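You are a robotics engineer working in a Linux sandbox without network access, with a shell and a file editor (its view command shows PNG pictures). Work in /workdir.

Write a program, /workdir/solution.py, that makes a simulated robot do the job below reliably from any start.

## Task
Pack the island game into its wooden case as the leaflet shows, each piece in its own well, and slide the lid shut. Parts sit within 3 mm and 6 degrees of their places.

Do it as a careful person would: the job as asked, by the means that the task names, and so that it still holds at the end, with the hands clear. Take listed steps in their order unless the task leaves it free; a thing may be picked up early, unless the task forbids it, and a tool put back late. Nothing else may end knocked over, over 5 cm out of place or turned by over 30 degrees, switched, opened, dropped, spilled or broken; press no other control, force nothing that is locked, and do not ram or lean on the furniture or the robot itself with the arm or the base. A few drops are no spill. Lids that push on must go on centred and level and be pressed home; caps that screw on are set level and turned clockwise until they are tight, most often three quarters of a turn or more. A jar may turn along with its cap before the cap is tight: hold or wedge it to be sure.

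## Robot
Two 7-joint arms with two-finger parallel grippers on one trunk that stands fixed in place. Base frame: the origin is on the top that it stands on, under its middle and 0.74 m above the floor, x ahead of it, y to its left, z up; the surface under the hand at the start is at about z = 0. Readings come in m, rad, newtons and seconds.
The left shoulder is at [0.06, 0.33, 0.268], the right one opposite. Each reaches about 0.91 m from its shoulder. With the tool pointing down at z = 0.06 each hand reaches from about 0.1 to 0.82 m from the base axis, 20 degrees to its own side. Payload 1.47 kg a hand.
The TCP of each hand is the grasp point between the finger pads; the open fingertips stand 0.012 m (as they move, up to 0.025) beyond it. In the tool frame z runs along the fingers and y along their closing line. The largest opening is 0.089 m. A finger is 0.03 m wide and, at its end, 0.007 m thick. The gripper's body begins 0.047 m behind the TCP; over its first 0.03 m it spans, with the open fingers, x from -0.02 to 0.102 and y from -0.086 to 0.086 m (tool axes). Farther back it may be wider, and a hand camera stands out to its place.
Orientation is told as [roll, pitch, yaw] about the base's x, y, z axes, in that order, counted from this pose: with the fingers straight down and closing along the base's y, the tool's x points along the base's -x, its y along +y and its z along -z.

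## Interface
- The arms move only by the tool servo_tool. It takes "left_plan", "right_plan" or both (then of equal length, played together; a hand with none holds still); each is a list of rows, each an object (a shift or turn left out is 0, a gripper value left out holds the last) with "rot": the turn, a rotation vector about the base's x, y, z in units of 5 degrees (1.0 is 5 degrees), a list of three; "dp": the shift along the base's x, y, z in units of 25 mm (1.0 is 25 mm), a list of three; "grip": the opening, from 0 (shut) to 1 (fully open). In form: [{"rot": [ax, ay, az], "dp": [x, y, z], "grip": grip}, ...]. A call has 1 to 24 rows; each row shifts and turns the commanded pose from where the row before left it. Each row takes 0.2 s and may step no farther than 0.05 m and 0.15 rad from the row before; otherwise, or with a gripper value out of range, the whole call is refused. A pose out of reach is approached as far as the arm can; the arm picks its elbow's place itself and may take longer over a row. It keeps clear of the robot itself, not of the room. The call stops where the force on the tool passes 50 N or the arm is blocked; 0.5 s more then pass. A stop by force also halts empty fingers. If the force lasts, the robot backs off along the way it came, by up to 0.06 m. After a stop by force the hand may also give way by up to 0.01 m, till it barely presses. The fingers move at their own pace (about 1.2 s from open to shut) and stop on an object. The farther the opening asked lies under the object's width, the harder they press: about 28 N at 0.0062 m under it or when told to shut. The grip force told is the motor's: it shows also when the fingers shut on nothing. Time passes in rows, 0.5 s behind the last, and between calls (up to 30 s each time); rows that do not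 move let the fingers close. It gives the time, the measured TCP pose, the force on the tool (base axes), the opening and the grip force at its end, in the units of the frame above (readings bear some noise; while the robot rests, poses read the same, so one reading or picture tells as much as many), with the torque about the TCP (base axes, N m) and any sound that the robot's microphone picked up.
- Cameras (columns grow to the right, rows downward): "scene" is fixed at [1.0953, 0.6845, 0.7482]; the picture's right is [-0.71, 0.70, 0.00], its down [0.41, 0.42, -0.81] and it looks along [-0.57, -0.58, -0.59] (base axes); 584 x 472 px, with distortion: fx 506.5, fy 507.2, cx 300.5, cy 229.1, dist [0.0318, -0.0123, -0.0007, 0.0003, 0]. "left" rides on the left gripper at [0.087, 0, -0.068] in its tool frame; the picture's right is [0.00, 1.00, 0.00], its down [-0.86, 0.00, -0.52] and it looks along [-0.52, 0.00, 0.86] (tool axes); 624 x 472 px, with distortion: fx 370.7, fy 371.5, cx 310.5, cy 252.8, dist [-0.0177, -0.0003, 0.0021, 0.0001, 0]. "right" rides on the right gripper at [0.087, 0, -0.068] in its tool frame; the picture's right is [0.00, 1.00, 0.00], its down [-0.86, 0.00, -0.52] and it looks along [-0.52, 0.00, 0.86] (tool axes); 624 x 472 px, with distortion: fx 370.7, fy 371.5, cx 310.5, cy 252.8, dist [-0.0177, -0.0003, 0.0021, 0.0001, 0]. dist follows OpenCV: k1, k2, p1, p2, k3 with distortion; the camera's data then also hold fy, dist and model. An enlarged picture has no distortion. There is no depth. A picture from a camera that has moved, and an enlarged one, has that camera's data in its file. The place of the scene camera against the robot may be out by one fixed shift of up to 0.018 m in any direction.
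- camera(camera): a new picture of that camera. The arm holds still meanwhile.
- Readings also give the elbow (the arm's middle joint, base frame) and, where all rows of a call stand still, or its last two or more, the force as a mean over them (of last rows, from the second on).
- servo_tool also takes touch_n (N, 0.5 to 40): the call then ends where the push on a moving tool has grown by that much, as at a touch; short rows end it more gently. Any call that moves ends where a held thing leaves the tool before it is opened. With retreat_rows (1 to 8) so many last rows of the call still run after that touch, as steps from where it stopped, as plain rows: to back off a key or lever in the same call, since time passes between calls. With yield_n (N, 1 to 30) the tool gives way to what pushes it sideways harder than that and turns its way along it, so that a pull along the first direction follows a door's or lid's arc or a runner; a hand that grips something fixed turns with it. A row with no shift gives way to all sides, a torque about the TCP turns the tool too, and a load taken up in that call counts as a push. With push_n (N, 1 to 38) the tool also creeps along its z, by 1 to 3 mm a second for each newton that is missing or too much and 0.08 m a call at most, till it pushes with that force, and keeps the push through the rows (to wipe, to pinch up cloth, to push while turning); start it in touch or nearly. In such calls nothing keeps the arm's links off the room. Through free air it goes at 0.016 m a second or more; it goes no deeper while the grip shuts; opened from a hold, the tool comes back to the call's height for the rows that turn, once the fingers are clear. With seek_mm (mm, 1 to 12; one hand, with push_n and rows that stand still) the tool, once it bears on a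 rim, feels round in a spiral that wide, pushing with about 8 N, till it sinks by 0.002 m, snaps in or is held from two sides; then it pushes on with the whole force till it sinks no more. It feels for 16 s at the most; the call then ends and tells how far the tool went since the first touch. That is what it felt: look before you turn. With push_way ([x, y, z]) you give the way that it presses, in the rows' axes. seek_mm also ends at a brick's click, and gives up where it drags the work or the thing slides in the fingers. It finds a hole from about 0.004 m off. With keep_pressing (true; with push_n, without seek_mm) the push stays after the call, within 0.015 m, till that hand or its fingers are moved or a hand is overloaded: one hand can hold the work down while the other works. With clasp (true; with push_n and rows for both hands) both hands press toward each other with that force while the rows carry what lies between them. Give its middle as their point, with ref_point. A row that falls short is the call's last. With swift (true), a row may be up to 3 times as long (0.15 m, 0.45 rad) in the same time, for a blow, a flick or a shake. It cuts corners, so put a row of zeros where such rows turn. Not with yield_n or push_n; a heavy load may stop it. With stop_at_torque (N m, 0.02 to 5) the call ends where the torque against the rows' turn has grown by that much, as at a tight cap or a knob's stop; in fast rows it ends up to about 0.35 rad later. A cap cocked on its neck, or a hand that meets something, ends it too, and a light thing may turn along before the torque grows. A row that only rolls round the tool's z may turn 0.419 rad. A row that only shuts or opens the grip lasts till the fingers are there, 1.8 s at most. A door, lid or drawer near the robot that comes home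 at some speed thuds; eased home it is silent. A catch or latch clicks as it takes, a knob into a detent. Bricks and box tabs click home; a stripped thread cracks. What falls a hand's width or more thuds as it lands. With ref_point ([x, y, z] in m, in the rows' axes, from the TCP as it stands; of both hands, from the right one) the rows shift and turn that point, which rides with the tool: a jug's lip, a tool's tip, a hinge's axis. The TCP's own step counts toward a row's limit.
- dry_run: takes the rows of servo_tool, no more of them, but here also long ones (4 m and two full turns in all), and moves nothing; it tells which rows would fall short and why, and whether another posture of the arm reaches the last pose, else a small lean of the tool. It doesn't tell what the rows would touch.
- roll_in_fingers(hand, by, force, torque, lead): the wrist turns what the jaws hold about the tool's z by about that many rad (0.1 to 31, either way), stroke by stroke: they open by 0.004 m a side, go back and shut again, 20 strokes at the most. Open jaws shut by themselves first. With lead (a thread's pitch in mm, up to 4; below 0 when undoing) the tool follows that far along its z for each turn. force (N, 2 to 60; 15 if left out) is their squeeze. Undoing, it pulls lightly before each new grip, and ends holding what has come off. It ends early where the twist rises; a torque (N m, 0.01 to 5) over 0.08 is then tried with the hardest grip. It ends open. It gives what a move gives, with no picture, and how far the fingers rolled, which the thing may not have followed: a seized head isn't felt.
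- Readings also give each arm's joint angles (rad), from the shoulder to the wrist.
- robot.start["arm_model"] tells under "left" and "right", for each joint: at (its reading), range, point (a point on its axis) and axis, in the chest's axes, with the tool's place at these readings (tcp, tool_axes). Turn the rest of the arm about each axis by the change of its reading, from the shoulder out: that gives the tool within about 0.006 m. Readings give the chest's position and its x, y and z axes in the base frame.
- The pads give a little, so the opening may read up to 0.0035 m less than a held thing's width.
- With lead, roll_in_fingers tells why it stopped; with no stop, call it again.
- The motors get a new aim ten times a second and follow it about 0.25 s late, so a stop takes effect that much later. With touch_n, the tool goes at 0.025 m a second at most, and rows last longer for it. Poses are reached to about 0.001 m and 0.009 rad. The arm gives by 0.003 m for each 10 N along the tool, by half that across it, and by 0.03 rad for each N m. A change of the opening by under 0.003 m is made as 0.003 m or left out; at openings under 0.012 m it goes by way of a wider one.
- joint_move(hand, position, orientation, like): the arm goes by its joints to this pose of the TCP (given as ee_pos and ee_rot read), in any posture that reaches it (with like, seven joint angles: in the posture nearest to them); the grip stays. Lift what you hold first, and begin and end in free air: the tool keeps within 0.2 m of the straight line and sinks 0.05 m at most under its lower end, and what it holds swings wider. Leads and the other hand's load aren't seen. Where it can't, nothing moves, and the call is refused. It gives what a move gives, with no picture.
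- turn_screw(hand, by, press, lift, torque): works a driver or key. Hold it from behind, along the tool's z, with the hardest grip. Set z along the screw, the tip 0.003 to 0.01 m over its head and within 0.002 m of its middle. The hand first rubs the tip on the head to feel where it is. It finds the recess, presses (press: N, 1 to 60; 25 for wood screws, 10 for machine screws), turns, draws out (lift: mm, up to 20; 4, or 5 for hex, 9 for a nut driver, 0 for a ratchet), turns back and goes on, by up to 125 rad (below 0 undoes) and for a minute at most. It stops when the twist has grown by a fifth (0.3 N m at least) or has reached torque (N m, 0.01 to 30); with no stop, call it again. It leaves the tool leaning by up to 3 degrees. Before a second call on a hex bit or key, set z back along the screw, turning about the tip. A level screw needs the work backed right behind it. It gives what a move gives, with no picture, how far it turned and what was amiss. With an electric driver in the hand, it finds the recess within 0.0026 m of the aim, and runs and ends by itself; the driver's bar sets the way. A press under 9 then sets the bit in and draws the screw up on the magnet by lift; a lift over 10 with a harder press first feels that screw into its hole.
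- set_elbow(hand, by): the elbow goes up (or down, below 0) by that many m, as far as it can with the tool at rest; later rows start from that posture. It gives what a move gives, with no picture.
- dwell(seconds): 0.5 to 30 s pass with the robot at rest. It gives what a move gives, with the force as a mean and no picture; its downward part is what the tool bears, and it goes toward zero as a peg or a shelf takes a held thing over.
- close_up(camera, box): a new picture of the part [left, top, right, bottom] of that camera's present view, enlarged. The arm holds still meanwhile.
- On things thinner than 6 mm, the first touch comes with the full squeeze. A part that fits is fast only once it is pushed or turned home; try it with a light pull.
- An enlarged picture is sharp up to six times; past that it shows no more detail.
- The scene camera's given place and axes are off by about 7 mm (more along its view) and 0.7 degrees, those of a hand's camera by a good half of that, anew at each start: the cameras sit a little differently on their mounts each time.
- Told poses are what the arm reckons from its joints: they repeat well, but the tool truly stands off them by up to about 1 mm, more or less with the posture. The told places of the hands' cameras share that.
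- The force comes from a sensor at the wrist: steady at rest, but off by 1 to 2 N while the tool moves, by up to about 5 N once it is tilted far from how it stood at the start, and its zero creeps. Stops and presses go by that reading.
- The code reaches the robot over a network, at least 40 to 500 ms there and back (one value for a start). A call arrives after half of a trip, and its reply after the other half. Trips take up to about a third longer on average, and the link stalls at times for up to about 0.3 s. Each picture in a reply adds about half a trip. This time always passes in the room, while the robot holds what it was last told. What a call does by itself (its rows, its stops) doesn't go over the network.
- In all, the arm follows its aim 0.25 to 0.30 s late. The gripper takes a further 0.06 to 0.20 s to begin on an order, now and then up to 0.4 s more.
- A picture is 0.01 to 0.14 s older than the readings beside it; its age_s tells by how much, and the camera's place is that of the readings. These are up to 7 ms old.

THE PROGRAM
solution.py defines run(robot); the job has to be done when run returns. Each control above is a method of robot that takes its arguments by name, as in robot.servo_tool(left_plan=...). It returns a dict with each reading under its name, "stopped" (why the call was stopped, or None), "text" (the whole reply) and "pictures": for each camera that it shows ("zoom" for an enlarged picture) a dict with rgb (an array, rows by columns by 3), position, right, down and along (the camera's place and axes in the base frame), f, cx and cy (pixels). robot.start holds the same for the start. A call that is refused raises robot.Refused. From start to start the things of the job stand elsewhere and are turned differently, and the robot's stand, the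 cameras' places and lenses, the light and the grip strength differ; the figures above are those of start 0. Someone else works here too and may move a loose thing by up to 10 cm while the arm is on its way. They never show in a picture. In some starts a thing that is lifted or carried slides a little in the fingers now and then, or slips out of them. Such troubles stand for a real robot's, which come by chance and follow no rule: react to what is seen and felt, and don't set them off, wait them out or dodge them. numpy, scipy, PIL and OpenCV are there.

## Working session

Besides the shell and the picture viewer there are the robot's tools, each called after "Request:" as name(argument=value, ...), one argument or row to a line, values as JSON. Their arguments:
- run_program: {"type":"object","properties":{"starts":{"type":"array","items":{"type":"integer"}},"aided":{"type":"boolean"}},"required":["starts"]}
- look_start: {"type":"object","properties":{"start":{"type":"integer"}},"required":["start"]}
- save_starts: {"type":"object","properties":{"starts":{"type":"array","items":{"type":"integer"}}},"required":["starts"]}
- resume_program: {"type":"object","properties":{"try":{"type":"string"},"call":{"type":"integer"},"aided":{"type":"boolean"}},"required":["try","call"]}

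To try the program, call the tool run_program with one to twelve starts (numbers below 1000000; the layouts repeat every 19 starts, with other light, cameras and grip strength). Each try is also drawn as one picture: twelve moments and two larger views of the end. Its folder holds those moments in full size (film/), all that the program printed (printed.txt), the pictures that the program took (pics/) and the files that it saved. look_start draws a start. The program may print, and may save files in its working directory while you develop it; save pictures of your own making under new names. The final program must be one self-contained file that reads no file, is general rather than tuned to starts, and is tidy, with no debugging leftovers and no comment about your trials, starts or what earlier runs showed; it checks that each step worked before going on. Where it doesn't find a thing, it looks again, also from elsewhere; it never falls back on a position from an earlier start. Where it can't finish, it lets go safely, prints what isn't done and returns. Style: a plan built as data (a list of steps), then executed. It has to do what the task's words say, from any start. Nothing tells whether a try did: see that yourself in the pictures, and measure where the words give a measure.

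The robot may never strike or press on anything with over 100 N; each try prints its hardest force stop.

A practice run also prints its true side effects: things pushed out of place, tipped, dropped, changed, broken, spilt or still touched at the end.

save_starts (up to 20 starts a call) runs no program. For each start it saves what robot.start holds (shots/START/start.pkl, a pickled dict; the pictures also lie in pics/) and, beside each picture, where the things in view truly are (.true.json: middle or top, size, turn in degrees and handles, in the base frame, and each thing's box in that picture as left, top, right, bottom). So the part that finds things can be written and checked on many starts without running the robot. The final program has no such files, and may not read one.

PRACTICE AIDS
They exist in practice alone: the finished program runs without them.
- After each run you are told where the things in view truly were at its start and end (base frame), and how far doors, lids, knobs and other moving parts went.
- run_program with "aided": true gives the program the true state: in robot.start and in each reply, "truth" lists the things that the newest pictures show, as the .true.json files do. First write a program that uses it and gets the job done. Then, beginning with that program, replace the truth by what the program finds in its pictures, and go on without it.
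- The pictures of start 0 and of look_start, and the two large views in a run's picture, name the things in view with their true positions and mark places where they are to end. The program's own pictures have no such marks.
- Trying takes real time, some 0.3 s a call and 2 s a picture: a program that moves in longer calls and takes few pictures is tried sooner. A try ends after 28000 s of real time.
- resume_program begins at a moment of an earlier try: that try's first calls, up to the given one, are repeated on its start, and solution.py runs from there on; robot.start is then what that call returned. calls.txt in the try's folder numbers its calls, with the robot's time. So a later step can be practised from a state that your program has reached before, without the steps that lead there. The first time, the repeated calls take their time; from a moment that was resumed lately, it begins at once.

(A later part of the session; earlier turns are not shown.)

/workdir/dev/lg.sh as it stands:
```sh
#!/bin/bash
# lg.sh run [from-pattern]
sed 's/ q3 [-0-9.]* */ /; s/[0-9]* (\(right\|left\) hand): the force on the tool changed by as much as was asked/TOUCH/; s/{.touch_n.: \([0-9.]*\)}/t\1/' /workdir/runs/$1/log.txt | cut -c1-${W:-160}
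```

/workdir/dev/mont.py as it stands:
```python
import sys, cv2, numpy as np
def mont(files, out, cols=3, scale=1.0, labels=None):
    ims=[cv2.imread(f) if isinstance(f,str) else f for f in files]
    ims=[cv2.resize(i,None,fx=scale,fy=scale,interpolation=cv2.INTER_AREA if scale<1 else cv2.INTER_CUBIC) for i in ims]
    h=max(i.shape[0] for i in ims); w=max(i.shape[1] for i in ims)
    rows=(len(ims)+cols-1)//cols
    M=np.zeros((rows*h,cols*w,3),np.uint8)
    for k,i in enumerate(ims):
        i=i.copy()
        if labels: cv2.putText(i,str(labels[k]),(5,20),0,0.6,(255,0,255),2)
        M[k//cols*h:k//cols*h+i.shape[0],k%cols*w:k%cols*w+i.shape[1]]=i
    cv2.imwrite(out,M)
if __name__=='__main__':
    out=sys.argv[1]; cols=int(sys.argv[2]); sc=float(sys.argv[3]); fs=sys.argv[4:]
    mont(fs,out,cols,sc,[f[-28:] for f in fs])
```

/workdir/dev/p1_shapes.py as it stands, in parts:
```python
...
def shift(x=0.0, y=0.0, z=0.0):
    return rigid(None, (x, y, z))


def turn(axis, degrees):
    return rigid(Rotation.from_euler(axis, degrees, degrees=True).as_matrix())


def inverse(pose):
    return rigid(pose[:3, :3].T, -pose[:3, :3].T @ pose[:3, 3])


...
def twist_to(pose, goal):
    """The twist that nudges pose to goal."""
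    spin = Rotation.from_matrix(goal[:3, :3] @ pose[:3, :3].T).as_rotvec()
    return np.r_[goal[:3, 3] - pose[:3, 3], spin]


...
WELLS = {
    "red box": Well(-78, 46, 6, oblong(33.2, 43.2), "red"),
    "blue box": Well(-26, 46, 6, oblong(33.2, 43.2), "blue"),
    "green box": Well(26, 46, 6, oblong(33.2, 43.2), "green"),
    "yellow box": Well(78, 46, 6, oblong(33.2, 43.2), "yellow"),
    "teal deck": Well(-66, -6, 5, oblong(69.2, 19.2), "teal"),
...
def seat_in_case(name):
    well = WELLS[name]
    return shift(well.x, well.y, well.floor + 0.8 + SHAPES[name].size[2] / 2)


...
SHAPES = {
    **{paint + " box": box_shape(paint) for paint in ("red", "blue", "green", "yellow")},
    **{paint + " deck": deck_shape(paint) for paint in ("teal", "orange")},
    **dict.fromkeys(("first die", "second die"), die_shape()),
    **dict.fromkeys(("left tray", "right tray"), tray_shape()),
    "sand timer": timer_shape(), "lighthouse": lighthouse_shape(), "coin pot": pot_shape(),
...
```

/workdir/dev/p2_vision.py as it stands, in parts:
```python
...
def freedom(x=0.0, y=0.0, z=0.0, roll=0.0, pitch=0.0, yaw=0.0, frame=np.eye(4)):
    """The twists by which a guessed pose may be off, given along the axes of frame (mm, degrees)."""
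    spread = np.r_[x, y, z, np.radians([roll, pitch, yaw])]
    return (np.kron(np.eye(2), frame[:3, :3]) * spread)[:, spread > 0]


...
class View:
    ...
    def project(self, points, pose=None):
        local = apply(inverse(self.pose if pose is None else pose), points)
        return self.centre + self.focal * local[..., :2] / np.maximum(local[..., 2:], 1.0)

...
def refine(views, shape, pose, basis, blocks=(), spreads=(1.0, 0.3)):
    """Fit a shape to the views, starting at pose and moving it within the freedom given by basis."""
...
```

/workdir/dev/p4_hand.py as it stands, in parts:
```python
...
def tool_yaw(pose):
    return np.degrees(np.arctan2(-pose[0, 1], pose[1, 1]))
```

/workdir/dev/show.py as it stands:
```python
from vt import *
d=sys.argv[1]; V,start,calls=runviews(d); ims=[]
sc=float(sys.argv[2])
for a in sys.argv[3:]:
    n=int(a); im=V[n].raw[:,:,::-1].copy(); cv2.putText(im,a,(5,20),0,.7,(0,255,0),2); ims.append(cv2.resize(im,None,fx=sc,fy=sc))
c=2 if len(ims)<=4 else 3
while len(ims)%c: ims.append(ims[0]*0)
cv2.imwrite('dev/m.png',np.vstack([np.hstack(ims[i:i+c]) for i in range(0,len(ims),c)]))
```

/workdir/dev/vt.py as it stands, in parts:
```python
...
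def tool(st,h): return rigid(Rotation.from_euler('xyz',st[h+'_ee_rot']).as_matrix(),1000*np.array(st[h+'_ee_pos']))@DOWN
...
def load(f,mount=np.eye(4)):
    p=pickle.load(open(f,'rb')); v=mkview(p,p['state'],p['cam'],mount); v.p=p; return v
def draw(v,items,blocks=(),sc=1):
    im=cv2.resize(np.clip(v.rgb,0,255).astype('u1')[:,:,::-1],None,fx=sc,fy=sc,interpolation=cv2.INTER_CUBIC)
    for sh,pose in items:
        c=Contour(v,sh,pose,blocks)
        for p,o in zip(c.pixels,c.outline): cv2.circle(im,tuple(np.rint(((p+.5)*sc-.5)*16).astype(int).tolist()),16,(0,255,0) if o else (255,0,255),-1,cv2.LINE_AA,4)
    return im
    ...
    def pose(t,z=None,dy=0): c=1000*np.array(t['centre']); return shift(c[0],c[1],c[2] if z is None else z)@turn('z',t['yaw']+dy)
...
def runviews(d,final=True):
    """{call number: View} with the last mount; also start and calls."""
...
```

```bash
cd /workdir && python3 dev/show.py runs/013_start10 1 204 206 210 212 && cp dev/m.png dev/m2.png;  W=230 dev/lg.sh 013_start8 | awk '/^> pack lighthouse/{d=1} d' | head -n 80 | grep -v -e '> follow' -e '< follow' | sed 's/ T -\?[0-9].* g/ g/; s/\[(0.0 0.0 0.0 y0.0 l0.0) (0.0 0.0 0.0 y0.0 l90.0)\]//'
```

```text
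> pack lighthouse
 > glance lighthouse
  #263 t671 r j (626.6 -107.2 133.6 y-160.2 l6.7) F -0.1 0.2 0.1 g88.7/0 
   refit lighthouse [V264] (594.2 -119.2 25.5 y-131.1 l0.0) 3.00 True => (594.5 -119.2 25.5 y-130.9 l0.0) e0.81 p0.65 s1.00 m0.76
  refit first die [V264] (597.5 -184.4 15.0 y-177.6 l0.0) 3.00 True => (597.3 -183.8 15.0 y-177.4 l0.0) e0.73 p0.68 s1.00 m0.71
 < glance True
 choose_grip => [[(-0.0 0.0 18.0 y-0.0 l0.0) 20 36] (483.2 151.2 29.3 y90.1 l0.0)]
 > take right lighthouse [(-0.0 0.0 18.0 y-0.0 l0.0) 20 36]
  #265 t680 r j (594.3 -119.6 100.3 y93.9 l0.3) F 0.4 0.1 0.0 g88.7/0 
  #266 t681 r s (594.4 -119.6 100.1 y93.9 l0.3) F 0.4 0.1 -0.1 g36.0/0 
   refit lighthouse [V267] (594.5 -119.2 25.5 y94.1 l0.0) 3.00 True => (593.9 -119.3 25.5 y95.0 l0.0) e0.78 p0.77 s1.00 m0.77
  #268 t682 r s (593.4 -119.3 92.0 y94.9 l0.2) F 0.1 0.0 0.0 g36.0/0 
  #269 t685 r s (593.7 -119.1 44.0 y94.9 l0.2) F 0.2 0.1 -0.2 g36.0/0 t5 
  refit lighthouse [V270] (593.9 -119.3 25.5 y95.0 l0.0) 1.50 True => (594.0 -119.7 25.5 y95.8 l0.0) e0.77 p0.85 s1.00 m0.79
  #271 t687 r s (593.6 -119.1 44.0 y94.9 l0.2) F 0.1 0.0 -0.2 g19.3/16 
 > insert right (0.0 0.0 0.0 y0.0 l0.0)
  > hover right (483.2 151.2 29.3 y90.1 l0.0)
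   #272 t688 r s (593.3 -119.0 115.4 y94.9 l0.2) F 0.0 0.3 0.1 g19.3/16 
   #273 t691 r j (484.0 150.3 115.3 y89.9 l0.1) F 0.2 -0.1 -0.2 g19.3/16 
   > measure_load right V274
    refine [V274] (484.0 149.7 96.8 y89.9 l0.1) => (484.1 150.0 96.8 y89.9 l0.1) e0.72 p0.89 s1.00 m0.78
    refine [V274] (484.0 149.7 96.8 y89.9 l0.1) => (484.1 150.8 96.4 y89.9 l1.4) e0.84 p0.89 s1.00 m0.86
  < hover V274
   refit case [V274] (480.3 62.2 0.0 y90.1 l0.0) 3.00 True => (480.6 62.1 0.0 y90.2 l0.0) e0.91 p0.84 s0.51 m0.88
  #275 t692 r s (484.0 149.1 108.8 y89.9 l0.1) F 0.0 0.1 -0.1 g19.3/16 
  #276 t695 r s (482.5 153.5 62.1 y90.4 l0.1) F 0.2 0.1 -0.1 g19.3/16 t4 
  #277 t696 r s (482.5 153.2 59.6 y90.4 l0.1) F 0.2 0.2 0.4 g19.3/16 t3 TOUCH
  #278 t702 r s (483.3 147.3 53.7 y90.8 l0.3) F 0.1 -0.2 0.1 g19.3/16 {'push_n': 6, 'seek_mm': 3} 3 (right hand): it sank and bears again, or is held from two sides
 < insert True
 > release right 3.50
  #279 t703 r s (483.3 147.6 53.9 y90.8 l0.3) F 0.1 0.1 0.0 g23.2/0 
 #280 t704 r s (483.5 147.7 102.2 y90.8 l0.2) F -0.2 0.1 0.0 g23.2/0 
 #281 t706 r s (483.8 148.0 101.4 y90.8 l0.2) F 0.2 0.1 -0.2 g88.7/0 
 refit case [V282] (480.6 62.1 0.0 y90.2 l0.0) 3.00 True => (480.5 62.0 0.0 y90.2 l0.0) e0.81 p0.81 s0.48 m0.81
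  refine [V282] (483.2 151.0 29.3 y90.2 l0.0) => (483.5 150.8 27.5 y90.2 l0.9) e0.37 p0.40 s0.76 m0.38
 shows_seated lighthouse [V282] => False
 > examine lighthouse
  > inspect lighthouse (483.5 147.0 35.2 y90.8 l0.3)
   #283 t710 r j (479.9 -450.3 260.2 y-179.9 l0.1) F 0.1 0.2 -0.1 g88.7/0 
   #284 t712 l j (483.8 134.0 129.1 y90.2 l0.7) F 0.2 -0.2 -0.4 g17.6/0 
   #285 t715 l s (483.6 134.0 130.3 y90.2 l0.7) F 0.2 -0.1 -0.4 g88.4/0 
   #287 t719 l j (483.1 159.9 129.9 y-90.0 l0.7) F -0.1 -0.2 -0.6 g88.4/0 
   #289 t722 l j (496.2 146.6 129.8 y180.0 l0.6) F 0.2 0.0 -0.4 g88.4/0 
   detect lighthouse V286  => [(483.6 132.9 40.5 y-59.2 l0.0) e0.47 p0.49 s0.84 m0.47 (483.6 132.9 40.5 y0.8 l0.0) e0.47 p0.49 s0.84 m0.47 (483.6 132.9 40.5 y60.8 l0.0) e0.47 p0.49
   detect lighthouse V288  => [(484.0 148.4 30.0 y-3.4 l90.0) e0.45 p0.59 s0.74 m0.50 (484.5 147.9 30.0 y12.2 l90.0) e0.38 p0.56 s0.74 m0.44 (483.9 148.1 40.5 y-80.1 l0.0) e0.40 p0
   detect lighthouse V290  => [(484.4 143.3 30.0 y-23.3 l90.0) e0.55 p0.38 s1.00 m0.49 (494.0 134.4 40.5 y70.4 l0.0) e0.36 p0.44 s1.00 m0.39 (494.0 134.4 40.5 y-139.6 l0.0) e0.36 p
   refit lighthouse [V286 V288 V290] (483.5 147.0 35.2 y90.8 l0.3) 4.00 False => (484.0 145.6 33.8 y83.7 l14.6) e0.44 p0.29 s0.83 m0.39
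   refit lighthouse [V286 V288 V290] (483.6 132.9 40.5 y-59.2 l0.0) 4.00 False => (484.4 133.8 38.8 y-59.9 l5.2) e0.39 p0.30 s0.90 m0.36
   refit lighthouse [V286 V288 V290] (483.6 132.9 40.5 y0.8 l0.0) 4.00 False => (484.4 133.8 38.8 y0.3 l5.2) e0.39 p0.30 s0.90 m0.36
   refit lighthouse [V286 V288 V290] (484.0 148.4 30.0 y-3.4 l90.0) 4.00 False => (484.1 143.0 29.9 y-3.4 l52.9) e0.88 p0.74 s1.00 m0.84
   refit lighthouse [V286 V288 V290] (484.5 147.9 30.0 y12.2 l90.0) 4.00 False => (484.0 142.9 29.9 y2.3 l52.8) e0.87 p0.74 s1.00 m0.82
   refit lighthouse [V286 V288 V290] (484.4 143.3 30.0 y-23.3 l90.0) 4.00 False => (486.2 144.1 32.4 y-16.6 l77.2) e0.40 p0.47 s1.00 m0.42
   refit lighthouse [V286 V288 V290] (494.0 134.4 40.5 y70.4 l0.0) 4.00 False => (484.2 137.3 36.1 y77.3 l10.0) e0.42 p0.40 s0.86 m0.41
   refit lighthouse [V286 V288 V290] (484.1 143.0 29.9 y-3.4 l52.9) 2.00 False => (484.1 142.9 29.9 y-3.7 l52.7) e0.87 p0.74 s1.00 m0.83
  < inspect True
Trying to put the lighthouse into its well: the lighthouse does not sit in its well.
> let_go 
> pack lighthouse
 > glance lighthouse
  #291 t728 l j (516.9 155.4 137.8 y-159.9 l6.8) F 0.1 -0.3 -0.5 g88.4/0 
   refit lighthouse [V292] (484.1 143.0 29.9 y-3.4 l52.9) 3.00 False => (483.2 142.7 29.5 y-1.8 l51.4) e0.93 p0.73 s0.90 m0.87
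 < glance True
 choose_grip => [[(-17.2 0.0 29.9 y-180.0 l30.0) 20 36] (483.2 151.0 29.3 y90.2 l0.0)]
 > take left lighthouse [(-17.2 0.0 29.9 y-180.0 l30.0) 20 36]
  #293 t742 l j (486.8 130.0 111.3 y88.2 l21.9) F 0.2 0.0 -0.5 g88.4/0 
  #294 t744 l s (486.7 129.9 111.2 y88.2 l21.9) F 0.1 -0.1 -0.5 g36.4/0 
   refit lighthouse [V295] (483.2 142.7 29.5 y-99.8 l51.4) 3.00 False => (484.3 138.7 34.5 y-100.7 l50.4) e0.69 p0.84 s1.00 m0.74
Trying to put the lighthouse into its well: the lighthouse has moved.
> let_go 
> pack lighthouse
```

View /workdir/dev/m2.png

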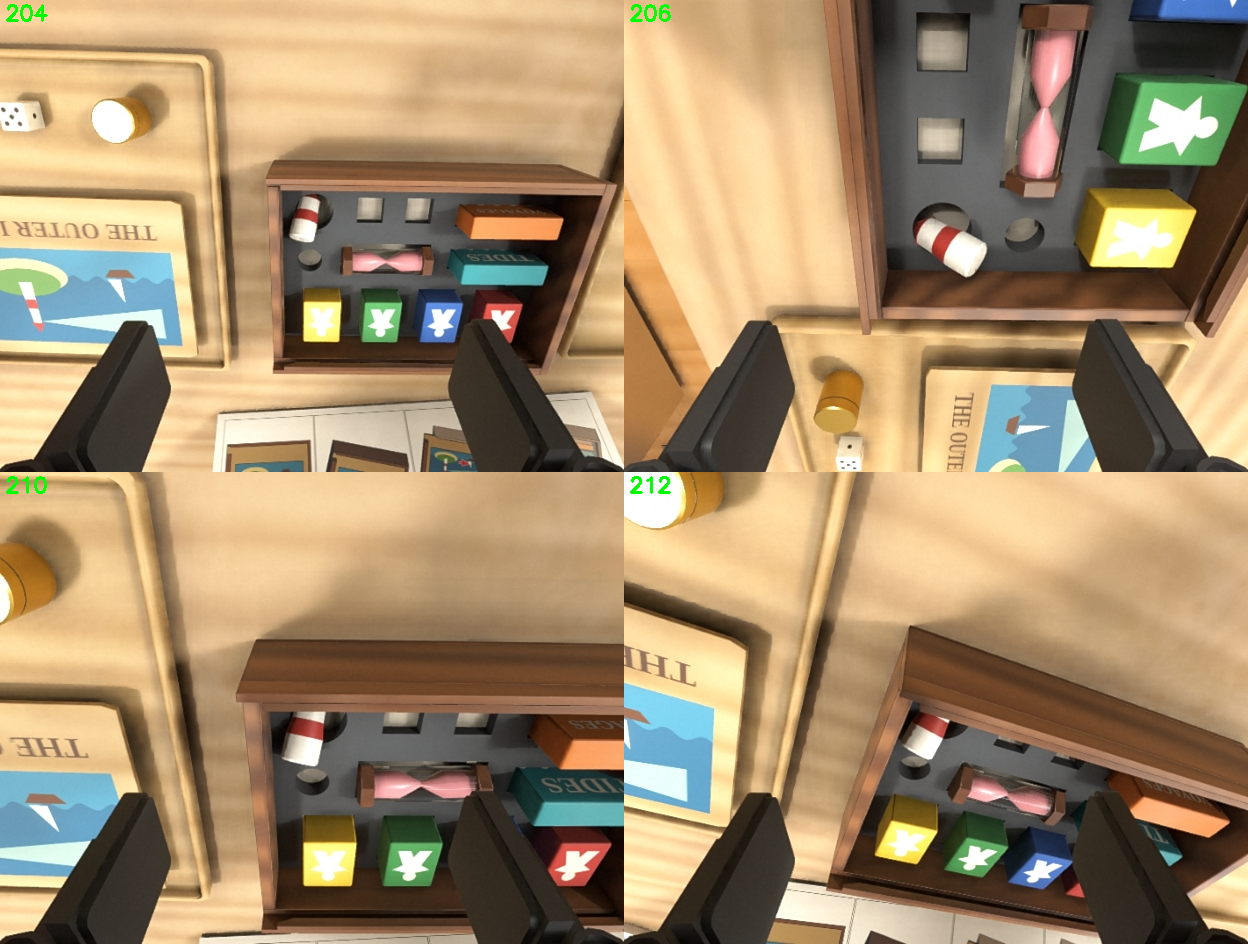

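```bash
cd /workdir && cat > dev/jt.py <<'E'
from vt import *
start,calls=pickle.load(open('runs/'+sys.argv[1]+'/calls.pkl','rb'))
for n in range(int(sys.argv[2]),int(sys.argv[3])+1):
    c,k,r,s=calls[n-1]
    h=k.get('hand') or ('left' if 'left_plan' in k else 'right' if 'right_plan' in k else None)
    if h and r:
        pl=k.get(h+'_plan',[])
        print(n,h[0],c[0],(1000*np.array(r[h+'_ee_pos'])).round(1),r[h+'_joint angles'],(25*np.sum([p.get('dp',[0,0,0]) for p in pl],0)).round(1), 'other',(1000*np.array(r[('left' if h=='right' else 'right')+'_ee_pos'])).round())
        if len(sys.argv)>4: print(r['text'][:int(sys.argv[4])])
E
python3 dev/jt.py 013_start8 272 281; grep -n '^> \|^Try\|> find' runs/013_start8/log.txt | cut -c1-100 | head -40
```

```text
272 r s [ 593.3 -119.   115.4] [0.401, 0.464, -0.026, 1.754, 0.01, 0.927, 1.855] [-0.3  0.2 71.5] other [479. 451. 260.]
273 r j [484.  150.3 115.3] [0.859, 0.693, -0.016, 1.384, 0.01, 1.065, 2.414] 0.0 other [479. 451. 260.]
275 r s [484.  149.1 108.8] [0.859, 0.696, -0.016, 1.398, 0.01, 1.049, 2.412] [ 0.  -0.4 -6. ] other [479. 451. 260.]
276 r s [482.5 153.5  62.1] [0.864, 0.766, -0.016, 1.417, 0.012, 0.956, 2.41] [ -0.8   2.3 -47. ] other [479. 451. 260.]
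277 r s [482.5 153.2  59.6] [0.864, 0.771, -0.016, 1.419, 0.012, 0.953, 2.409] [  0.7  -2.1 -15.8] other [479. 451. 260.]
278 r s [483.3 147.3  53.7] [0.86, 0.764, -0.019, 1.445, 0.01, 0.93, 2.398] [0 0 0] other [479. 451. 260.]
279 r s [483.3 147.6  53.9] [0.86, 0.766, -0.017, 1.445, 0.012, 0.93, 2.398] [0 0 0] other [479. 451. 260.]
280 r s [483.5 147.7 102.2] [0.862, 0.698, -0.023, 1.415, 0.012, 1.026, 2.396] [ 0.   0.3 47.3] other [479. 451. 260.]
281 r s [483.8 148.  101.4] [0.862, 0.698, -0.023, 1.414, 0.012, 1.026, 2.396] [0 0 0] other [479. 451. 260.]
1:> find_leaflet 
14:> find_case 
19:> calibrate right
29:> find_leaflet 
41:> survey right [red box blue box green box yellow box]
76:> calibrate left
87:> survey left [lid coin pot second die]
114: > find second die
241:> arrange_case 
282:> pack red box
327:> pack blue box
369:> pack green box
411:> pack yellow box
452:> pack teal deck
495:> pack orange deck
536:> pack sand timer
577:> pack lighthouse
638:Trying to put the lighthouse into its well: the lighthouse does not sit in its well.
639:> let_go 
640:> pack lighthouse
654:Trying to put the lighthouse into its well: the lighthouse has moved.
655:> let_go 
656:> pack lighthouse
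671:Trying to put the lighthouse into its well: the lighthouse has moved.
672:> let_go 
673:> pack lighthouse
688:Trying to put the lighthouse into its well: the lighthouse has moved.
689:> let_go 
690:> pack lighthouse
705:Trying to put the lighthouse into its well: the lighthouse has moved.
706:> let_go 
707:> pack lighthouse
749:> pack coin pot
790:> pack first die
831:> pack second die
872:> review 
906:> feed_lid 
988:> shut_lid 
1006:> withdraw 
```

```bash
cd /workdir && cat > dev/ins.py <<'E'
from vt import *
rows=[]
for d in sorted(sum([glob.glob('runs/%s_start*'%a) for a in sys.argv[1:]],[])):
    start,calls=pickle.load(open(d+'/calls.pkl','rb'))
    for i,(c,k,r,s) in enumerate(calls):
        if c=='servo_tool' and k.get('touch_n')==3 and s:
            h='left' if 'left_plan' in k else 'right'; L=s['hands'][h][2]
            if not L or L[0] not in WELLS: continue
            seat=s['poses']['case']@seat_in_case(L[0])
            def err(r):
                T=tool(r,h); e=(T@L[1])[:3,3]-seat[:3,3]; return e
            pre=err(calls[i-1][2]); post=err(r); nk=calls[i+1]
            sk=err(nk[2]) if 'seek_mm' in nk[1] else None
            rows.append((d,i+1,L[0],h,pre,post,sk,tool_yaw(tool(r,h)),np.array(r[h+'_contact_force'])-calls[i-1][2][h+'_contact_force']))
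P=np.array([r[4][:2] for r in rows]); Q=np.array([r[5][:2] for r in rows])
print(len(rows),'pre sd',P.std(0),'mean',P.mean(0),'post sd',Q.std(0),'corr',[np.corrcoef(P[:,i],Q[:,i])[0,1] for i in (0,1)])
for r in rows:
    if r[6] is not None or r[5][2]>3: print(r[0][5:],r[1],r[2],r[3][0],'pre',r[4].round(1),'touch',r[5].round(1),'seek',None if r[6] is None else r[6].round(1),'yaw %.0f'%r[7],r[8].round(1))
for n in WELLS: 
    R=[r for r in rows if r[2]==n]; print(n,len(R),sum(r[6] is not None for r in R),'z',np.round([np.median([r[5][2] for r in R if r[6] is None]),min(r[5][2] for r in R if r[6] is None),max(r[5][2] for r in R if r[6] is None)],1))
E
python3 dev/ins.py 012 013
```

```text
148 pre sd [0.30254105 0.33179533] mean [-0.11283227 -0.08095692] post sd [0.27362675 0.33340577] corr [np.float64(0.38700673795930157), np.float64(0.5166860972609866)]
012_start1 124 teal deck r pre [-0.  -0.1 16.6] touch [ 0.2  0.5 13.3] seek [ 1.   4.6 -0.8] yaw -92 [ 0.  -0.1 -0.3]
012_start1 191 lighthouse r pre [ 0.2 -0.2 14.4] touch [-0.1  0.1 11.2] seek [1.8 2.2 0.9] yaw -93 [-0.3  0.7  0.3]
012_start4 198 lighthouse r pre [ 0.3 -0.7 14.1] touch [-0.  -0.5 11.1] seek [-0.7 -0.9  0.4] yaw 90 [0.1 0.1 0.8]
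012_start4 260 second die l pre [-0.5  0.2 10.1] touch [0.3 0.2 6.2] seek [ 4.6  1.5 -0.3] yaw 180 [0.2 0.2 0. ]
013_start0 243 first die r pre [-0.2  0.1 10. ] touch [-0.2  0.4  6.8] seek [-0.4  0.2  0.3] yaw 180 [-0.2  0.1  0.2]
013_start10 165 orange deck r pre [ 0.3  0.1 16.6] touch [ 0.2  0.1 13.4] seek [ 2.1 -2.8 -0.4] yaw -90 [-0.1  0.2  0.2]
013_start11 91 blue box r pre [-0.3  0.2 16.1] touch [ 0.   0.2 12.4] seek [ 1.9 -2.3 -0.5] yaw 180 [ 0.5 -0.1  0.5]
013_start11 149 teal deck r pre [-0.3  0.1 17.3] touch [0.1 0.2 5. ] seek [ 2.3 -2.5  4. ] yaw 90 [ 0.1 -0.4  1. ]
013_start11 188 sand timer r pre [ 0.3  0.4 11.8] touch [ 0.4  0.5 10.2] seek [ 0.2 -2.4 -0.7] yaw 180 [ 0.  -0.4  0.4]
013_start11 208 lighthouse r pre [ 0.3  0.1 13.8] touch [0.2 0.4 9.7] seek [-0.   0.4 -1. ] yaw -90 [-0.1  0.   0.2]
013_start12 207 lighthouse r pre [ 0.1  0.2 14. ] touch [-0.2  0.2 11.4] seek [-0.5 -0.4  0.4] yaw 90 [-0.3 -1.   0.2]
013_start13 148 teal deck r pre [-0.  -0.3 16.8] touch [-0.   0.  12.4] seek [-0.2  0.3 -1.5] yaw 90 [ 0.1 -0.1 -0.1]
013_start13 215 sand timer r pre [ 0.3 -0.3 11.5] touch [ 0.5  0.4 10. ] seek [ 0.5  1.6 -0.1] yaw -176 [-0.2  0.2  0.7]
013_start13 275 first die r pre [-0.5  0.7 10.4] touch [0.1 1.2 8. ] seek [0.6 2.2 0. ] yaw -177 [-0.4  0.8  0.5]
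013_start13 296 second die l pre [-0.3 -0.1  9.4] touch [-0.  -0.2  7. ] seek [ 1.7  4.  -0. ] yaw -177 [0.3 0.5 0.3]
013_start2 264 second die l pre [-0.5  0.1  9.4] touch [ 0.2 -0.   6.6] seek [ 2.1 -2.6  0.3] yaw 180 [0.  0.1 0.2]
013_start3 202 lighthouse r pre [-0.2  0.1 14. ] touch [ 0.1  0.1 11.6] seek [-0.6 -0.8  0.5] yaw 90 [-0.3 -0.4  0.4]
013_start3 223 coin pot l pre [ 0.1 -0.2 14. ] touch [ 0.4 -1.3 10.9] seek [-0.1 -1.6  0.3] yaw 90 [-0.4 -1.5  0.4]
013_start7 196 teal deck r pre [ 0.2 -0.4 17. ] touch [-0.2 -0.3 13.6] seek [ 1.8 -4.6 -0.1] yaw -90 [-0.2 -0.1 -0.3]
013_start7 275 coin pot l pre [ 0.3  0.2 14. ] touch [ 0.3 -0.3 10.3] seek [ 3.8  1.  -0.1] yaw -90 [-0.4 -0.7 -0.1]
013_start7 296 first die r pre [ 0.  -0.  10.5] touch [-0.2 -0.5  7.6] seek [-0.5 -1.   0.4] yaw 177 [ 0.  -0.5 -0.2]
013_start7 317 second die l pre [ 0.3 -0.3  9.8] touch [1.  0.2 6.5] seek [ 2.8 -0.1 -0. ] yaw 176 [-0.4 -0.6 -0.4]
013_start8 277 lighthouse r pre [-0.7  2.1 14.3] touch [-0.7  1.8 11.8] seek [ 0.2 -4.1  5.9] yaw 90 [0.  0.1 0.5]
013_start8 329 lighthouse l pre [ 0.4 -0.1 14.4] touch [-0.1  0.4 14. ] seek [-1.6  5.7  4.8] yaw -90 [ 0.  -0.1 -1.6]
013_start9 282 second die l pre [ 0.2 -0.  10.5] touch [ 0.9 -0.   8.6] seek [3.9 1.9 1.9] yaw -180 [ 0.1 -0.1 -0.1]
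red box 14 0 z [ 0.2 -0.   0.4]
blue box 14 1 z [ 0.2 -0.7  0.4]
green box 14 0 z [ 0.2 -0.1  0.4]
yellow box 14 0 z [ 0.2 -0.3  0.5]
teal deck 14 4 z [ 0.3 -0.   0.6]
orange deck 14 1 z [ 0.1 -0.2  0.4]
sand timer 14 2 z [ 0.2 -0.2  0.6]
lighthouse 14 7 z [ 0.2 -0.   0.3]
coin pot 12 2 z [ 0.1 -0.   0.4]
first die 12 3 z [0.2 0.  0.3]
second die 12 5 z [ 0.  -0.1  0.3]
```

```bash
cd /workdir && cat > dev/ml.py <<'E'
import glob,re,sys,numpy as np
for d in sorted(sum([glob.glob('runs/%s_start*'%a) for a in sys.argv[1:]],[])):
    L=open(d+'/log.txt').read().split('\n'); name=None
    for i,l in enumerate(L):
        m=re.match(r' *> take \w+ ([a-z ]+) ',l)
        if m: name=m[1]
        if '> measure_load' in l and 'refine' in L[i+1]:
            f=lambda s:[float(x) for x in re.findall(r'-?\d+\.\d+',s)]
            a,b=f(L[i+1]),f(L[i+2])
            if b[10]>a[10]+.06 or a[10]<.6 or np.hypot(a[5]-a[0],a[6]-a[1])>1.0: print(d[5:],name,l.split()[-1],'steady',np.round(np.subtract(a[5:8],a[:3]),1),a[10],'slid',np.round(np.subtract(b[5:8],b[:3]),1),b[9],b[10])
E
python3 dev/ml.py 012 013; W=200 dev/lg.sh 013_start13 | awk '/^> pack orange deck/{d=1} d' | head -n 50 | grep -v -e '> follow' -e '< follow' | sed 's/ F -\?[0-9].* g/ g/'
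```

```text
012_start1 green box V83 steady [ 0.4 -0.2  0. ] 0.89 slid [-0.4  0.  -0.9] 0.3 0.96
012_start1 lighthouse V188 steady [-0.3  0.4  0. ] 0.81 slid [-0.3  0.3  0. ] 2.1 0.89
012_start1 coin pot V209 steady [-0.1 -0.1  0. ] 0.74 slid [-0.4 -2.  -1.2] 1.4 0.99
012_start4 lighthouse V195 steady [-0.1 -0.4  0. ] 0.74 slid [-0.1  0.8 -0.9] 1.6 0.87
012_start4 coin pot V217 steady [-0.4  0.1  0. ] 0.85 slid [-0.5  1.3 -0.9] 1.0 0.95
013_start0 red box V66 steady [ 0.1 -0.7  0. ] 0.8 slid [-1.2 -0.8 -1.3] 0.4 0.97
013_start0 blue box V85 steady [ 0.1 -1.   0. ] 0.92 slid [-0.7 -1.  -0.7] 0.1 0.96
013_start0 green box V104 steady [ 0.  -0.4  0. ] 0.88 slid [-0.9 -0.5 -0.9] 0.1 0.95
013_start0 orange deck V161 steady [-1.   0.3  0. ] 0.93 slid [-0.9  0.  -1.2] 1.4 0.86
013_start0 sand timer V180 steady [-1.7 -0.4  0. ] 0.72 slid [-2.9  0.3 -1.2] 120.4 0.78
013_start0 lighthouse V199 steady [-0.7  0.8  0. ] 0.72 slid [-0.7  2.4 -1.1] 1.0 0.91
013_start0 coin pot V220 steady [-0.2  0.3  0. ] 0.73 slid [-0.3  2.1 -1.3] 0.8 0.95
013_start0 first die V240 steady [-1.6  0.8  0. ] 0.84 slid [-1.5  0.8  0.2] 0.7 0.83
013_start10 red box V67 steady [-0.3 -1.   0. ] 0.93 slid [-1.2 -1.  -0.9] 0.2 0.97
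013_start10 blue box V86 steady [-0.5 -0.1  0. ] 0.41 slid [-0.9 -0.1 -6.1] 0.4 0.98
013_start11 green box V108 steady [0.4 0.3 0. ] 0.88 slid [-0.4  0.3 -0.9] 0.1 0.95
013_start11 sand timer V185 steady [-0.2 -0.1  0. ] 0.68 slid [-1.3  0.5 -1.3] 60.5 0.75
013_start11 lighthouse V205 steady [0.1 0.9 0. ] 0.47 slid [-0.9 -0.2 -3.5] 1.5 0.85
013_start11 coin pot V226 steady [-0.2 -0.6  0. ] 0.51 slid [-0.2 -1.  -4.9] 1.7 0.93
013_start12 green box V109 steady [ 0.  -1.1  0. ] 0.95 slid [-0.2 -1.1 -0.2] 0.3 0.94
013_start12 coin pot V225 steady [ 0.6 -1.   0. ] 0.78 slid [ 0.6 -1.8 -0.1] 1.6 0.91
013_start13 red box V69 steady [ 0. -1.  0.] 0.76 slid [-1.1 -1.2 -0.9] 0.4 0.91
013_start13 blue box V88 steady [-0.2 -1.   0. ] 0.87 slid [-0.7 -1.  -0.4] 0.3 0.92
013_start13 yellow box V126 steady [ 0.  -1.2  0. ] 0.85 slid [-0.5 -1.2 -0.4] 0.4 0.91
013_start13 teal deck V145 steady [ 0.  -0.2  0. ] 0.31 slid [-1.3 -0.3 -3.1] 4.2 0.79
013_start13 orange deck V165 steady [0.  0.1 0. ] 0.31 slid [-0.1  2.9 -0.7] 4.4 0.4
013_start13 orange deck V177 steady [-1.  -0.2  0. ] 0.48 slid [-1.1  1.1 -4.2] 11.6 0.52
013_start13 orange deck V193 steady [-1.1 -0.8  0. ] 0.87 slid [-1.1 -0.7 -0.1] 1.4 0.87
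013_start13 sand timer V212 steady [-1.6  0.   0. ] 0.61 slid [-3.2 -0.8 -1.7] 61.2 0.69
013_start13 lighthouse V232 steady [-0.9  0.4  0. ] 0.57 slid [-1.1  1.7 -1. ] 1.1 0.78
013_start13 coin pot V252 steady [0.  0.1 0. ] 0.81 slid [ 0.   1.9 -1.3] 1.5 0.94
013_start13 first die V272 steady [0.2 0.2 0. ] 0.49 slid [ 2.2  0.4 -1. ] 0.4 0.55
013_start2 red box V68 steady [0.3 0.2 0. ] 0.86 slid [-0.5  0.2 -0.7] 0.0 0.92
013_start2 blue box V87 steady [ 0.7 -0.3  0. ] 0.83 slid [ 0.  -0.4 -0.8] 0.3 0.92
013_start2 yellow box V125 steady [-0.2 -0.2  0. ] 0.87 slid [-0.9 -0.2 -0.8] 0.1 0.95
013_start2 teal deck V144 steady [ 0.6 -0.3  0. ] 0.61 slid [ 0.5 -0.6 -6.6] 0.7 0.95
013_start2 sand timer V182 steady [ 1.3 -0.7  0. ] 0.73 slid [-0.4  0.  -1.5] 118.2 0.75
013_start2 lighthouse V201 steady [ 0.3 -0.1  0. ] 0.75 slid [ 0.3 -0.8 -0.3] 2.0 0.87
013_start2 coin pot V221 steady [0.1 0.5 0. ] 0.81 slid [ 0.  -0.9 -0.9] 1.4 0.95
013_start2 lid V295 steady [-0.9  0.   0. ] 0.88 slid [-0.3  0.1  0.7] 0.3 0.96
013_start3 lighthouse V199 steady [0.4 0.  0. ] 0.8 slid [ 0.3  1.2 -0.9] 1.3 0.87
013_start3 coin pot V220 steady [-0.1 -0.7  0. ] 0.7 slid [ 0.   1.4 -1.7] 1.3 0.98
013_start5 sand timer V187 steady [ 1.6 -0.3  0. ] 0.68 slid [ 0.6  0.3 -1.2] 120.0 0.73
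013_start5 coin pot V226 steady [0.2 0.  0. ] 0.74 slid [ 0.2 -2.1 -1.4] 1.4 0.94
013_start5 lid V305 steady [0.8 0.7 0. ] 0.76 slid [ 0.   0.7 -1.2] 0.4 0.95
013_start6 blue box V87 steady [-0.3  0.1  0. ] 0.4 slid [-0.3  0.1 -3.4] 0.1 0.94
013_start6 sand timer V192 steady [-1.2 -0.9  0. ] 0.7 slid [-1.7 -0.7 -0.5] 59.9 0.69
013_start7 sand timer V232 steady [1.3 0.  0. ] 0.72 slid [ 0.3  0.5 -1. ] 60.7 0.78
013_start7 lighthouse V251 steady [-0.6 -0.1  0. ] 0.79 slid [-0.6 -0.5 -0.3] 1.9 0.86
013_start7 coin pot V272 steady [-0.4  0.2  0. ] 0.69 slid [-0.4 -0.4 -1.5] 1.1 0.95
013_start8 sand timer V255 steady [ 1.  -0.6  0. ] 0.62 slid [-0.1 -0.1 -1.2] 60.6 0.67
013_start8 lighthouse V274 steady [0.1 0.3 0. ] 0.72 slid [ 0.1  1.1 -0.4] 1.4 0.84
013_start8 lighthouse V326 steady [-0.1 -0.8 -0.5] 0.49 slid [-0.2 -0.5 -0.5] 9.9 0.79
013_start8 coin pot V346 steady [ 0.2 -0.3  0. ] 0.79 slid [ 0.3  1.4 -1.2] 1.2 0.91
013_start8 lid V423 steady [-0.9  0.3  0. ] 0.81 slid [-0.7  0.3  0.5] 0.3 0.94
013_start9 sand timer V200 steady [0.5 0.3 0. ] 0.68 slid [-0.4 -0.2 -1.1] 59.7 0.75
013_start9 lighthouse V219 steady [-0.1  1.2  0. ] 0.82 slid [-0.1  1.1  0. ] 2.4 0.9
013_start9 coin pot V239 steady [-0.1  0.8  0. ] 0.82 slid [-0.2 -0.3 -0.8] 1.4 0.97
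013_start9 second die V279 steady [ 1.6 -0.3  0. ] 0.75 slid [-0.1 -0.5 -1.6] 0.2 0.88
013_start9 lid V319 steady [ 0.4 -0.3  0. ] 0.36 slid [ 0.4  0.6 -7.8] 0.6 0.78
> pack orange deck
 > glance orange deck
  #154 t278 r j (547.3 -264.0 135.0 y-159.9 l6.7) g88.7/0 
   refit orange deck [V155] (514.5 -275.4 27.0 y89.5 l0.0) 3.00 True => (513.9 -275.6 27.0 y89.7 l0.0) e0.77 p0.96 s1.00 m0.84
  refit sand timer [V155] (598.9 -283.0 17.0 y90.2 l0.0) 3.00 True => (599.0 -281.9 17.0 y90.2 l0.0) e0.60 p0.89 s1.00 m0.69
 < glance True
 choose_grip => [[(-0.0 0.0 19.5 y-0.0 l0.0) 18 34] (523.1 -2.2 27.8 y90.4 l0.0)]
 > take right orange deck [(-0.0 0.0 19.5 y-0.0 l0.0) 18 34]
  #156 t282 r j (514.4 -275.3 99.6 y89.7 l0.1) g88.7/0 
  #157 t283 r s (513.9 -275.3 99.9 y89.8 l0.0) g34.0/0 
   refit orange deck [V158] (513.9 -275.6 27.0 y89.7 l0.0) 3.00 True => (513.3 -274.4 27.0 y90.5 l0.0) e1.00 p1.00 s1.00 m1.00
  #159 t284 r s (512.8 -274.8 91.5 y90.3 l0.0) g34.0/0 
  #160 t287 r s (512.8 -274.5 46.6 y90.3 l0.0) g34.0/0 t5 
  refit orange deck [V161] (513.3 -274.4 27.0 y90.5 l0.0) 1.50 True => (513.3 -274.0 27.0 y90.4 l0.0) e0.97 p1.00 s0.90 m0.98
  #162 t289 r s (512.8 -274.5 46.7 y90.3 l0.1) g18.0/23 
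 > insert right (0.0 0.0 0.0 y-0.0 l0.0)
  > hover right (523.1 -2.2 27.8 y90.4 l0.0)
   #163 t291 r s (512.7 -274.2 117.8 y90.2 l0.1) g18.0/28 
   #164 t293 r j (523.3 -3.8 117.9 y90.6 l0.1) g18.0/28 
   > measure_load right V165
    refine [V165] (523.3 -3.3 98.2 y90.6 l0.1) => (523.3 -3.2 98.2 y90.6 l0.1) e0.31 p0.97 s0.90 m0.53
    refine [V165] (523.3 -3.3 98.2 y90.6 l0.1) => (523.2 -0.4 97.5 y90.6 l4.4) e0.40 p1.00 s0.86 m0.60
  < hover V165
   refit case [V165] (476.6 63.4 0.0 y90.4 l0.0) 3.00 True => (481.1 63.4 0.0 y90.4 l0.0) e0.13 p0.13 s0.45 m0.13
   > spot case V165
    detect case V165 => []
   < spot False
   > find case
    #166 t297 r j (540.9 63.4 231.6 y179.8 l6.3) g18.0/28 
    detect case V167 [(0.0 0.0 0.0 y0.0 l0.0)] => [(460.1 143.8 0.0 y93.8 l0.0) e0.70 p0.62 s0.81 m0.67 (465.0 204.6 0.0 y-84.8 l0.0) e0.38 p0.52 s0.73 m0.43 (445.1 220.6 0.0 y-22.3 l0.0) e0.22 p0.35 
    > inspect case (460.1 143.8 0.0 y93.8 l0.0)
     #168 t301 l j (460.2 176.3 187.6 y89.9 l29.1) g17.7/0 
     #169 t303 l s (460.2 176.2 187.4 y90.0 l29.1) g88.7/0 
     #171 t308 l j (461.3 209.3 179.0 y-90.0 l0.9) g88.7/0 
     #173 t313 l j (427.2 143.9 188.3 y179.9 l29.3) g88.7/0 
     detect case V170 [(0.0 0.0 0.0 y0.0 l0.0)] => [(461.8 144.8 0.0 y93.6 l0.0) e0.86 p0.80 s0.95 m0.84 (459.9 174.7 0.0 y-86.4 l0.0) e0.48 p0.46 s0.82 m0.47 (457.4 151.1 0.0 y62.0 l0.0) e0.21 p0.47 
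     detect case V172 [(0.0 0.0 0.0 y0.0 l0.0)] => [(461.4 145.6 0.0 y93.6 l0.0) e0.79 p0.84 s0.97 m0.81 (459.8 172.4 0.0 y-86.3 l0.0) e0.42 p0.43 s0.95 m0.42 (450.8 137.2 0.0 y59.7 l0.0) e0.20 p0.46 
     detect case V174 [(0.0 0.0 0.0 y0.0 l0.0)] => [(462.1 145.8 0.0 y93.6 l0.0) e0.81 p0.86 s0.87 m0.83 (471.6 156.7 0.0 y128.6 l0.0) e0.18 p0.53 s0.91 m0.30 (470.6 175.1 0.0 y-60.7 l0.0) e0.20 p0.45
     refit case [V170 V172 V174] (460.1 143.8 0.0 y93.8 l0.0) 4.00 False => (461.9 145.2 -0.8 y93.6 l0.2) e0.83 p0.83 s0.97 m0.83
     refit case [V170 V172 V174] (461.8 144.8 0.0 y93.6 l0.0) 4.00 False => (461.9 145.2 -0.8 y93.6 l0.2) e0.83 p0.83 s0.97 m0.83
     refit case [V170 V172 V174] (459.9 174.7 0.0 y-86.4 l0.0) 4.00 False => (460.0 175.5 -0.7 y-86.4 l0.2) e0.42 p0.46 s0.94 m0.44
     refit case [V170 V172 V174] (461.4 145.6 0.0 y93.6 l0.0) 4.00 False => (461.9 145.2 -0.8 y93.6 l0.2) e0.83 p0.83 s0.97 m0.83
     refit case [V170 V172 V174] (459.8 172.4 0.0 y-86.3 l0.0) 4.00 False => (460.3 170.8 -0.7 y-86.4 l0.1) e0.44 p0.45 s0.95 m0.44
     refit case [V170 V172 V174] (462.1 145.8 0.0 y93.6 l0.0) 4.00 False => (461.9 145.2 -0.8 y93.6 l0.2) e0.83 p0.83 s0.97 m0.83
     refit case [V170 V172 V174] (471.6 156.7 0.0 y128.6 l0.0) 4.00 False => (471.4 156.2 0.4 y128.5 l0.2) e0.20 p0.50 s0.97 m0.30
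```

```bash
cd /workdir && python3 dev/show.py runs/013_start13 .8 145 165 177 212 232 272; for s in 0 7 11; do W=190 dev/lg.sh 013_start$s | awk '/^> shut_lid/{d=1} d' | grep -e 'refit' -e Trying -e shortfall -e t2.5 | head -n 7| sed 's/ T -\?[0-9].* g/ g/'; echo; done
```

```text
  #315 t549 l s (481.8 188.6 86.2 y179.9 l0.3) F 0.0 0.2 -1.5 g14.0/28 t2.5 TOUCH
 refit lid [V320 V322] (481.3 79.3 54.4 y90.0 l0.1) 3.00 False => (481.4 78.8 52.2 y89.8 l0.1) e0.93 p0.90 s0.85 m0.92
 refit case [V320 V322] (480.9 -0.9 0.0 y90.0 l0.0) 7.00 True => (480.6 -2.1 0.0 y89.9 l0.0) e0.86 p0.71 s0.73 m0.81
 lid_shortfall  => 77.34
Trying to slide the lid shut: the lid is not shut.
    refit lid [V325 V327 V329] (481.4 78.8 52.2 y89.8 l0.1) 4.00 False => (481.1 79.2 52.6 y89.9 l0.2) e0.90 p0.90 s0.86 m0.90
    refit lid [V325 V327 V329] (481.1 79.2 52.6 y89.9 l0.2) 2.00 False => (481.1 79.2 52.6 y89.9 l0.2) e0.90 p0.90 s0.86 m0.90

  #368 t665 l s (498.4 214.0 85.0 y176.7 l0.1) F -0.2 0.1 -0.5 g14.1/28 t2.5 TOUCH
 refit lid [V373 V375] (492.1 104.9 53.8 y86.5 l0.2) 3.00 False => (490.7 104.7 53.3 y86.8 l0.6) e0.93 p0.92 s0.87 m0.93
 refit case [V373 V375] (485.1 0.4 0.0 y86.4 l0.0) 7.00 True => (484.0 -0.2 0.0 y86.6 l0.0) e0.86 p0.76 s0.79 m0.83
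 lid_shortfall  => 101.54
Trying to slide the lid shut: the lid is not shut.
    refit lid [V377 V379 V381] (490.7 104.7 53.3 y86.8 l0.6) 4.00 False => (491.1 105.7 52.7 y86.7 l0.5) e0.90 p0.91 s0.89 m0.91
    refit lid [V377 V379 V381] (491.1 105.7 52.7 y86.7 l0.5) 2.00 False => (491.1 105.7 52.7 y86.7 l0.5) e0.90 p0.91 s0.89 m0.91

  #318 t586 l s (488.4 160.0 86.2 y179.3 l0.3) F -1.2 0.7 -1.6 g13.9/28 t2.5 
  #319 t589 l s (488.1 110.9 85.9 y179.3 l0.2) F -2.8 1.0 -0.5 g13.9/28 t2.5 
  #320 t590 l s (488.2 110.9 86.0 y179.2 l0.3) F -2.1 0.0 -1.3 g13.9/28 t2.5 TOUCH
 refit lid [V325 V327] (486.3 1.4 53.7 y89.3 l0.3) 3.00 False => (486.7 2.1 52.8 y89.1 l0.2) e0.94 p0.90 s0.80 m0.93
 refit case [V325 V327] (484.4 -4.7 0.0 y89.5 l0.0) 7.00 True => (485.8 -5.0 0.0 y89.2 l0.0) e0.94 p0.87 s0.56 m0.91
 lid_shortfall  => 3.59
Trying to slide the lid shut: the lid is not shut.
```

View /workdir/dev/m.png

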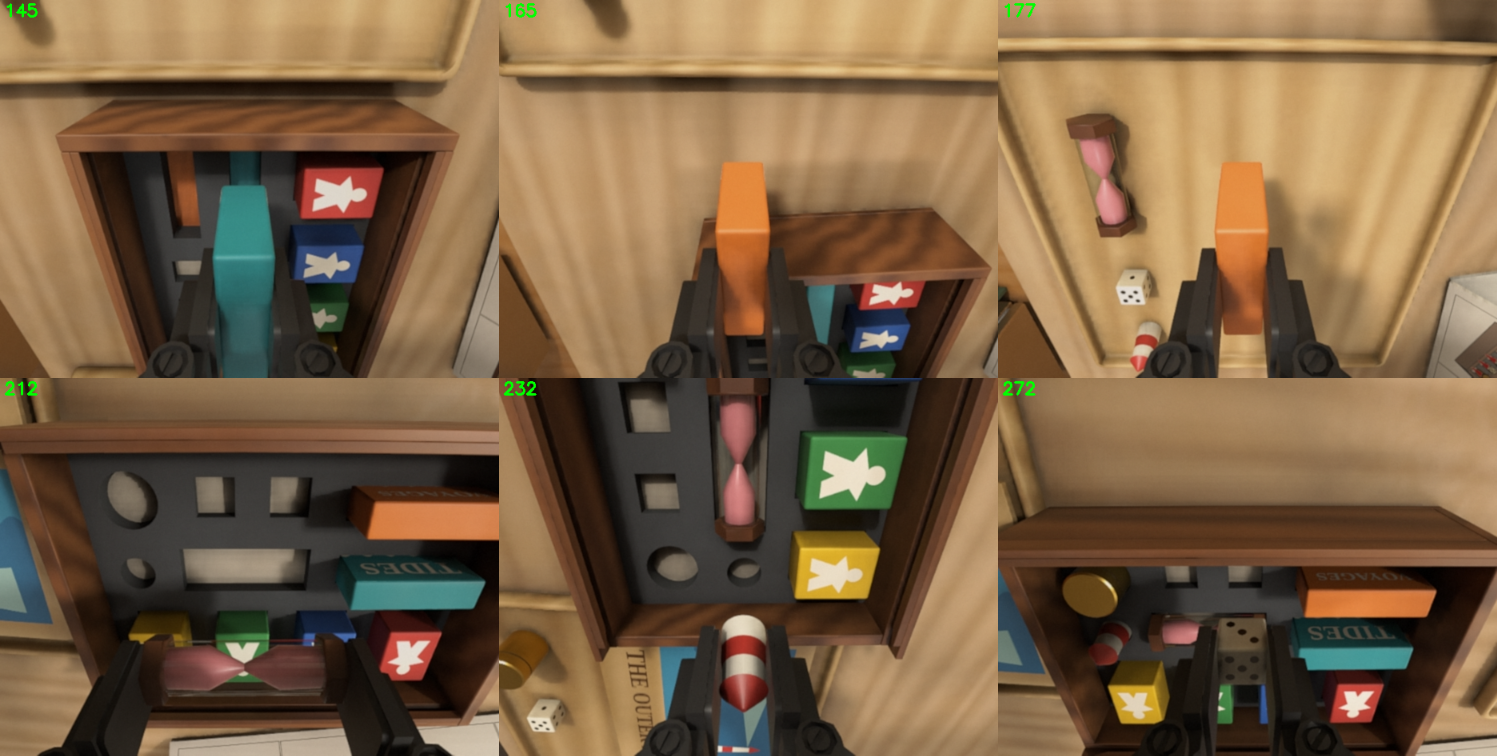

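```bash
cd /workdir && cat > dev/t25.py <<'E'
from vt import *
ims=[]
def crop(v,name,pose,sc=3,w=600,h=420):
    im=draw(v,[(SHAPES[name],pose)],sc=sc); c=(v.project(pose[None,:3,3])[0]*sc).astype(int)
    im=cv2.copyMakeBorder(im,h,h,w,w,0); return im[c[1]+h-h//2:c[1]+h+h//2,c[0]+w-w//2:c[0]+w+w//2]
if __name__=='__main__':
  for d,ns in (('013_start13',(145,165,212,232,272)),('013_start5',(187,226)),('013_start0',(180,199))):
    V,start,calls=runviews('runs/'+d)
    for n in ns:
        v=V[n]; L=v.snap['hands'][v.h][2]; p=v.tool@L[1]
        F=[refine([v],SHAPES[L[0]],v.tool@shift(z=10)@turn('y',a)@shift(z=-10)@L[1],freedom(4,.3,5,pitch=8,frame=v.tool)) for a in (0,-12,12,-24,24)]
        f=max(F,key=merit); rel=twist_to(L[1],inverse(v.tool)@f.pose)*[1,1,1,57.3,57.3,57.3]
        print(d,n,L[0],np.round([k.edges for k in F],2),rel.round(1))
        ims.append(crop(v,L[0],f.pose,1.9 if 'timer' in L[0] or 'deck' in L[0] else 3))
  cv2.imwrite('dev/m.png',np.vstack([np.hstack(ims[i:i+3]) for i in (0,3,6)]))
E
python3 dev/t25.py
```

```text
013_start13 145 teal deck [0.71 0.9  0.56 0.68 0.59] [-0.4  1.3  1.1  0.   0.  -0. ]
013_start13 165 orange deck [0.8  0.43 0.41 0.41 0.48] [ 2.8  1.  20.3  0.  10.9  0. ]
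013_start13 212 sand timer [0.69 0.67 0.68 0.53 0.56] [-3.4  0.5  1.8 -0.  -1.6  0. ]
013_start13 232 lighthouse [0.78 0.78 0.78 0.78 0.49] [-1.8  1.1  1.2 -0.  -1.   0. ]
013_start13 272 first die [0.55 0.5  0.55 0.5  0.53] [ -6.1   0.1   4.9   0.  -18.8   0. ]
013_start5 187 sand timer [0.72 0.73 0.75 0.66 0.64] [0.1 0.1 1.8 0.  0.9 0. ]
013_start5 226 coin pot [0.94 0.94 0.94 0.94 0.94] [-2.1  0.2  1.3 -0.  -1.4 -0. ]
013_start0 180 sand timer [0.78 0.76 0.78 0.71 0.72] [-2.9 -0.3  1.2  0.   0.4 -0. ]
013_start0 199 lighthouse [0.91 0.91 0.91 0.91 0.54] [-2.5  0.7  1.1 -0.  -1.2  0. ]
```

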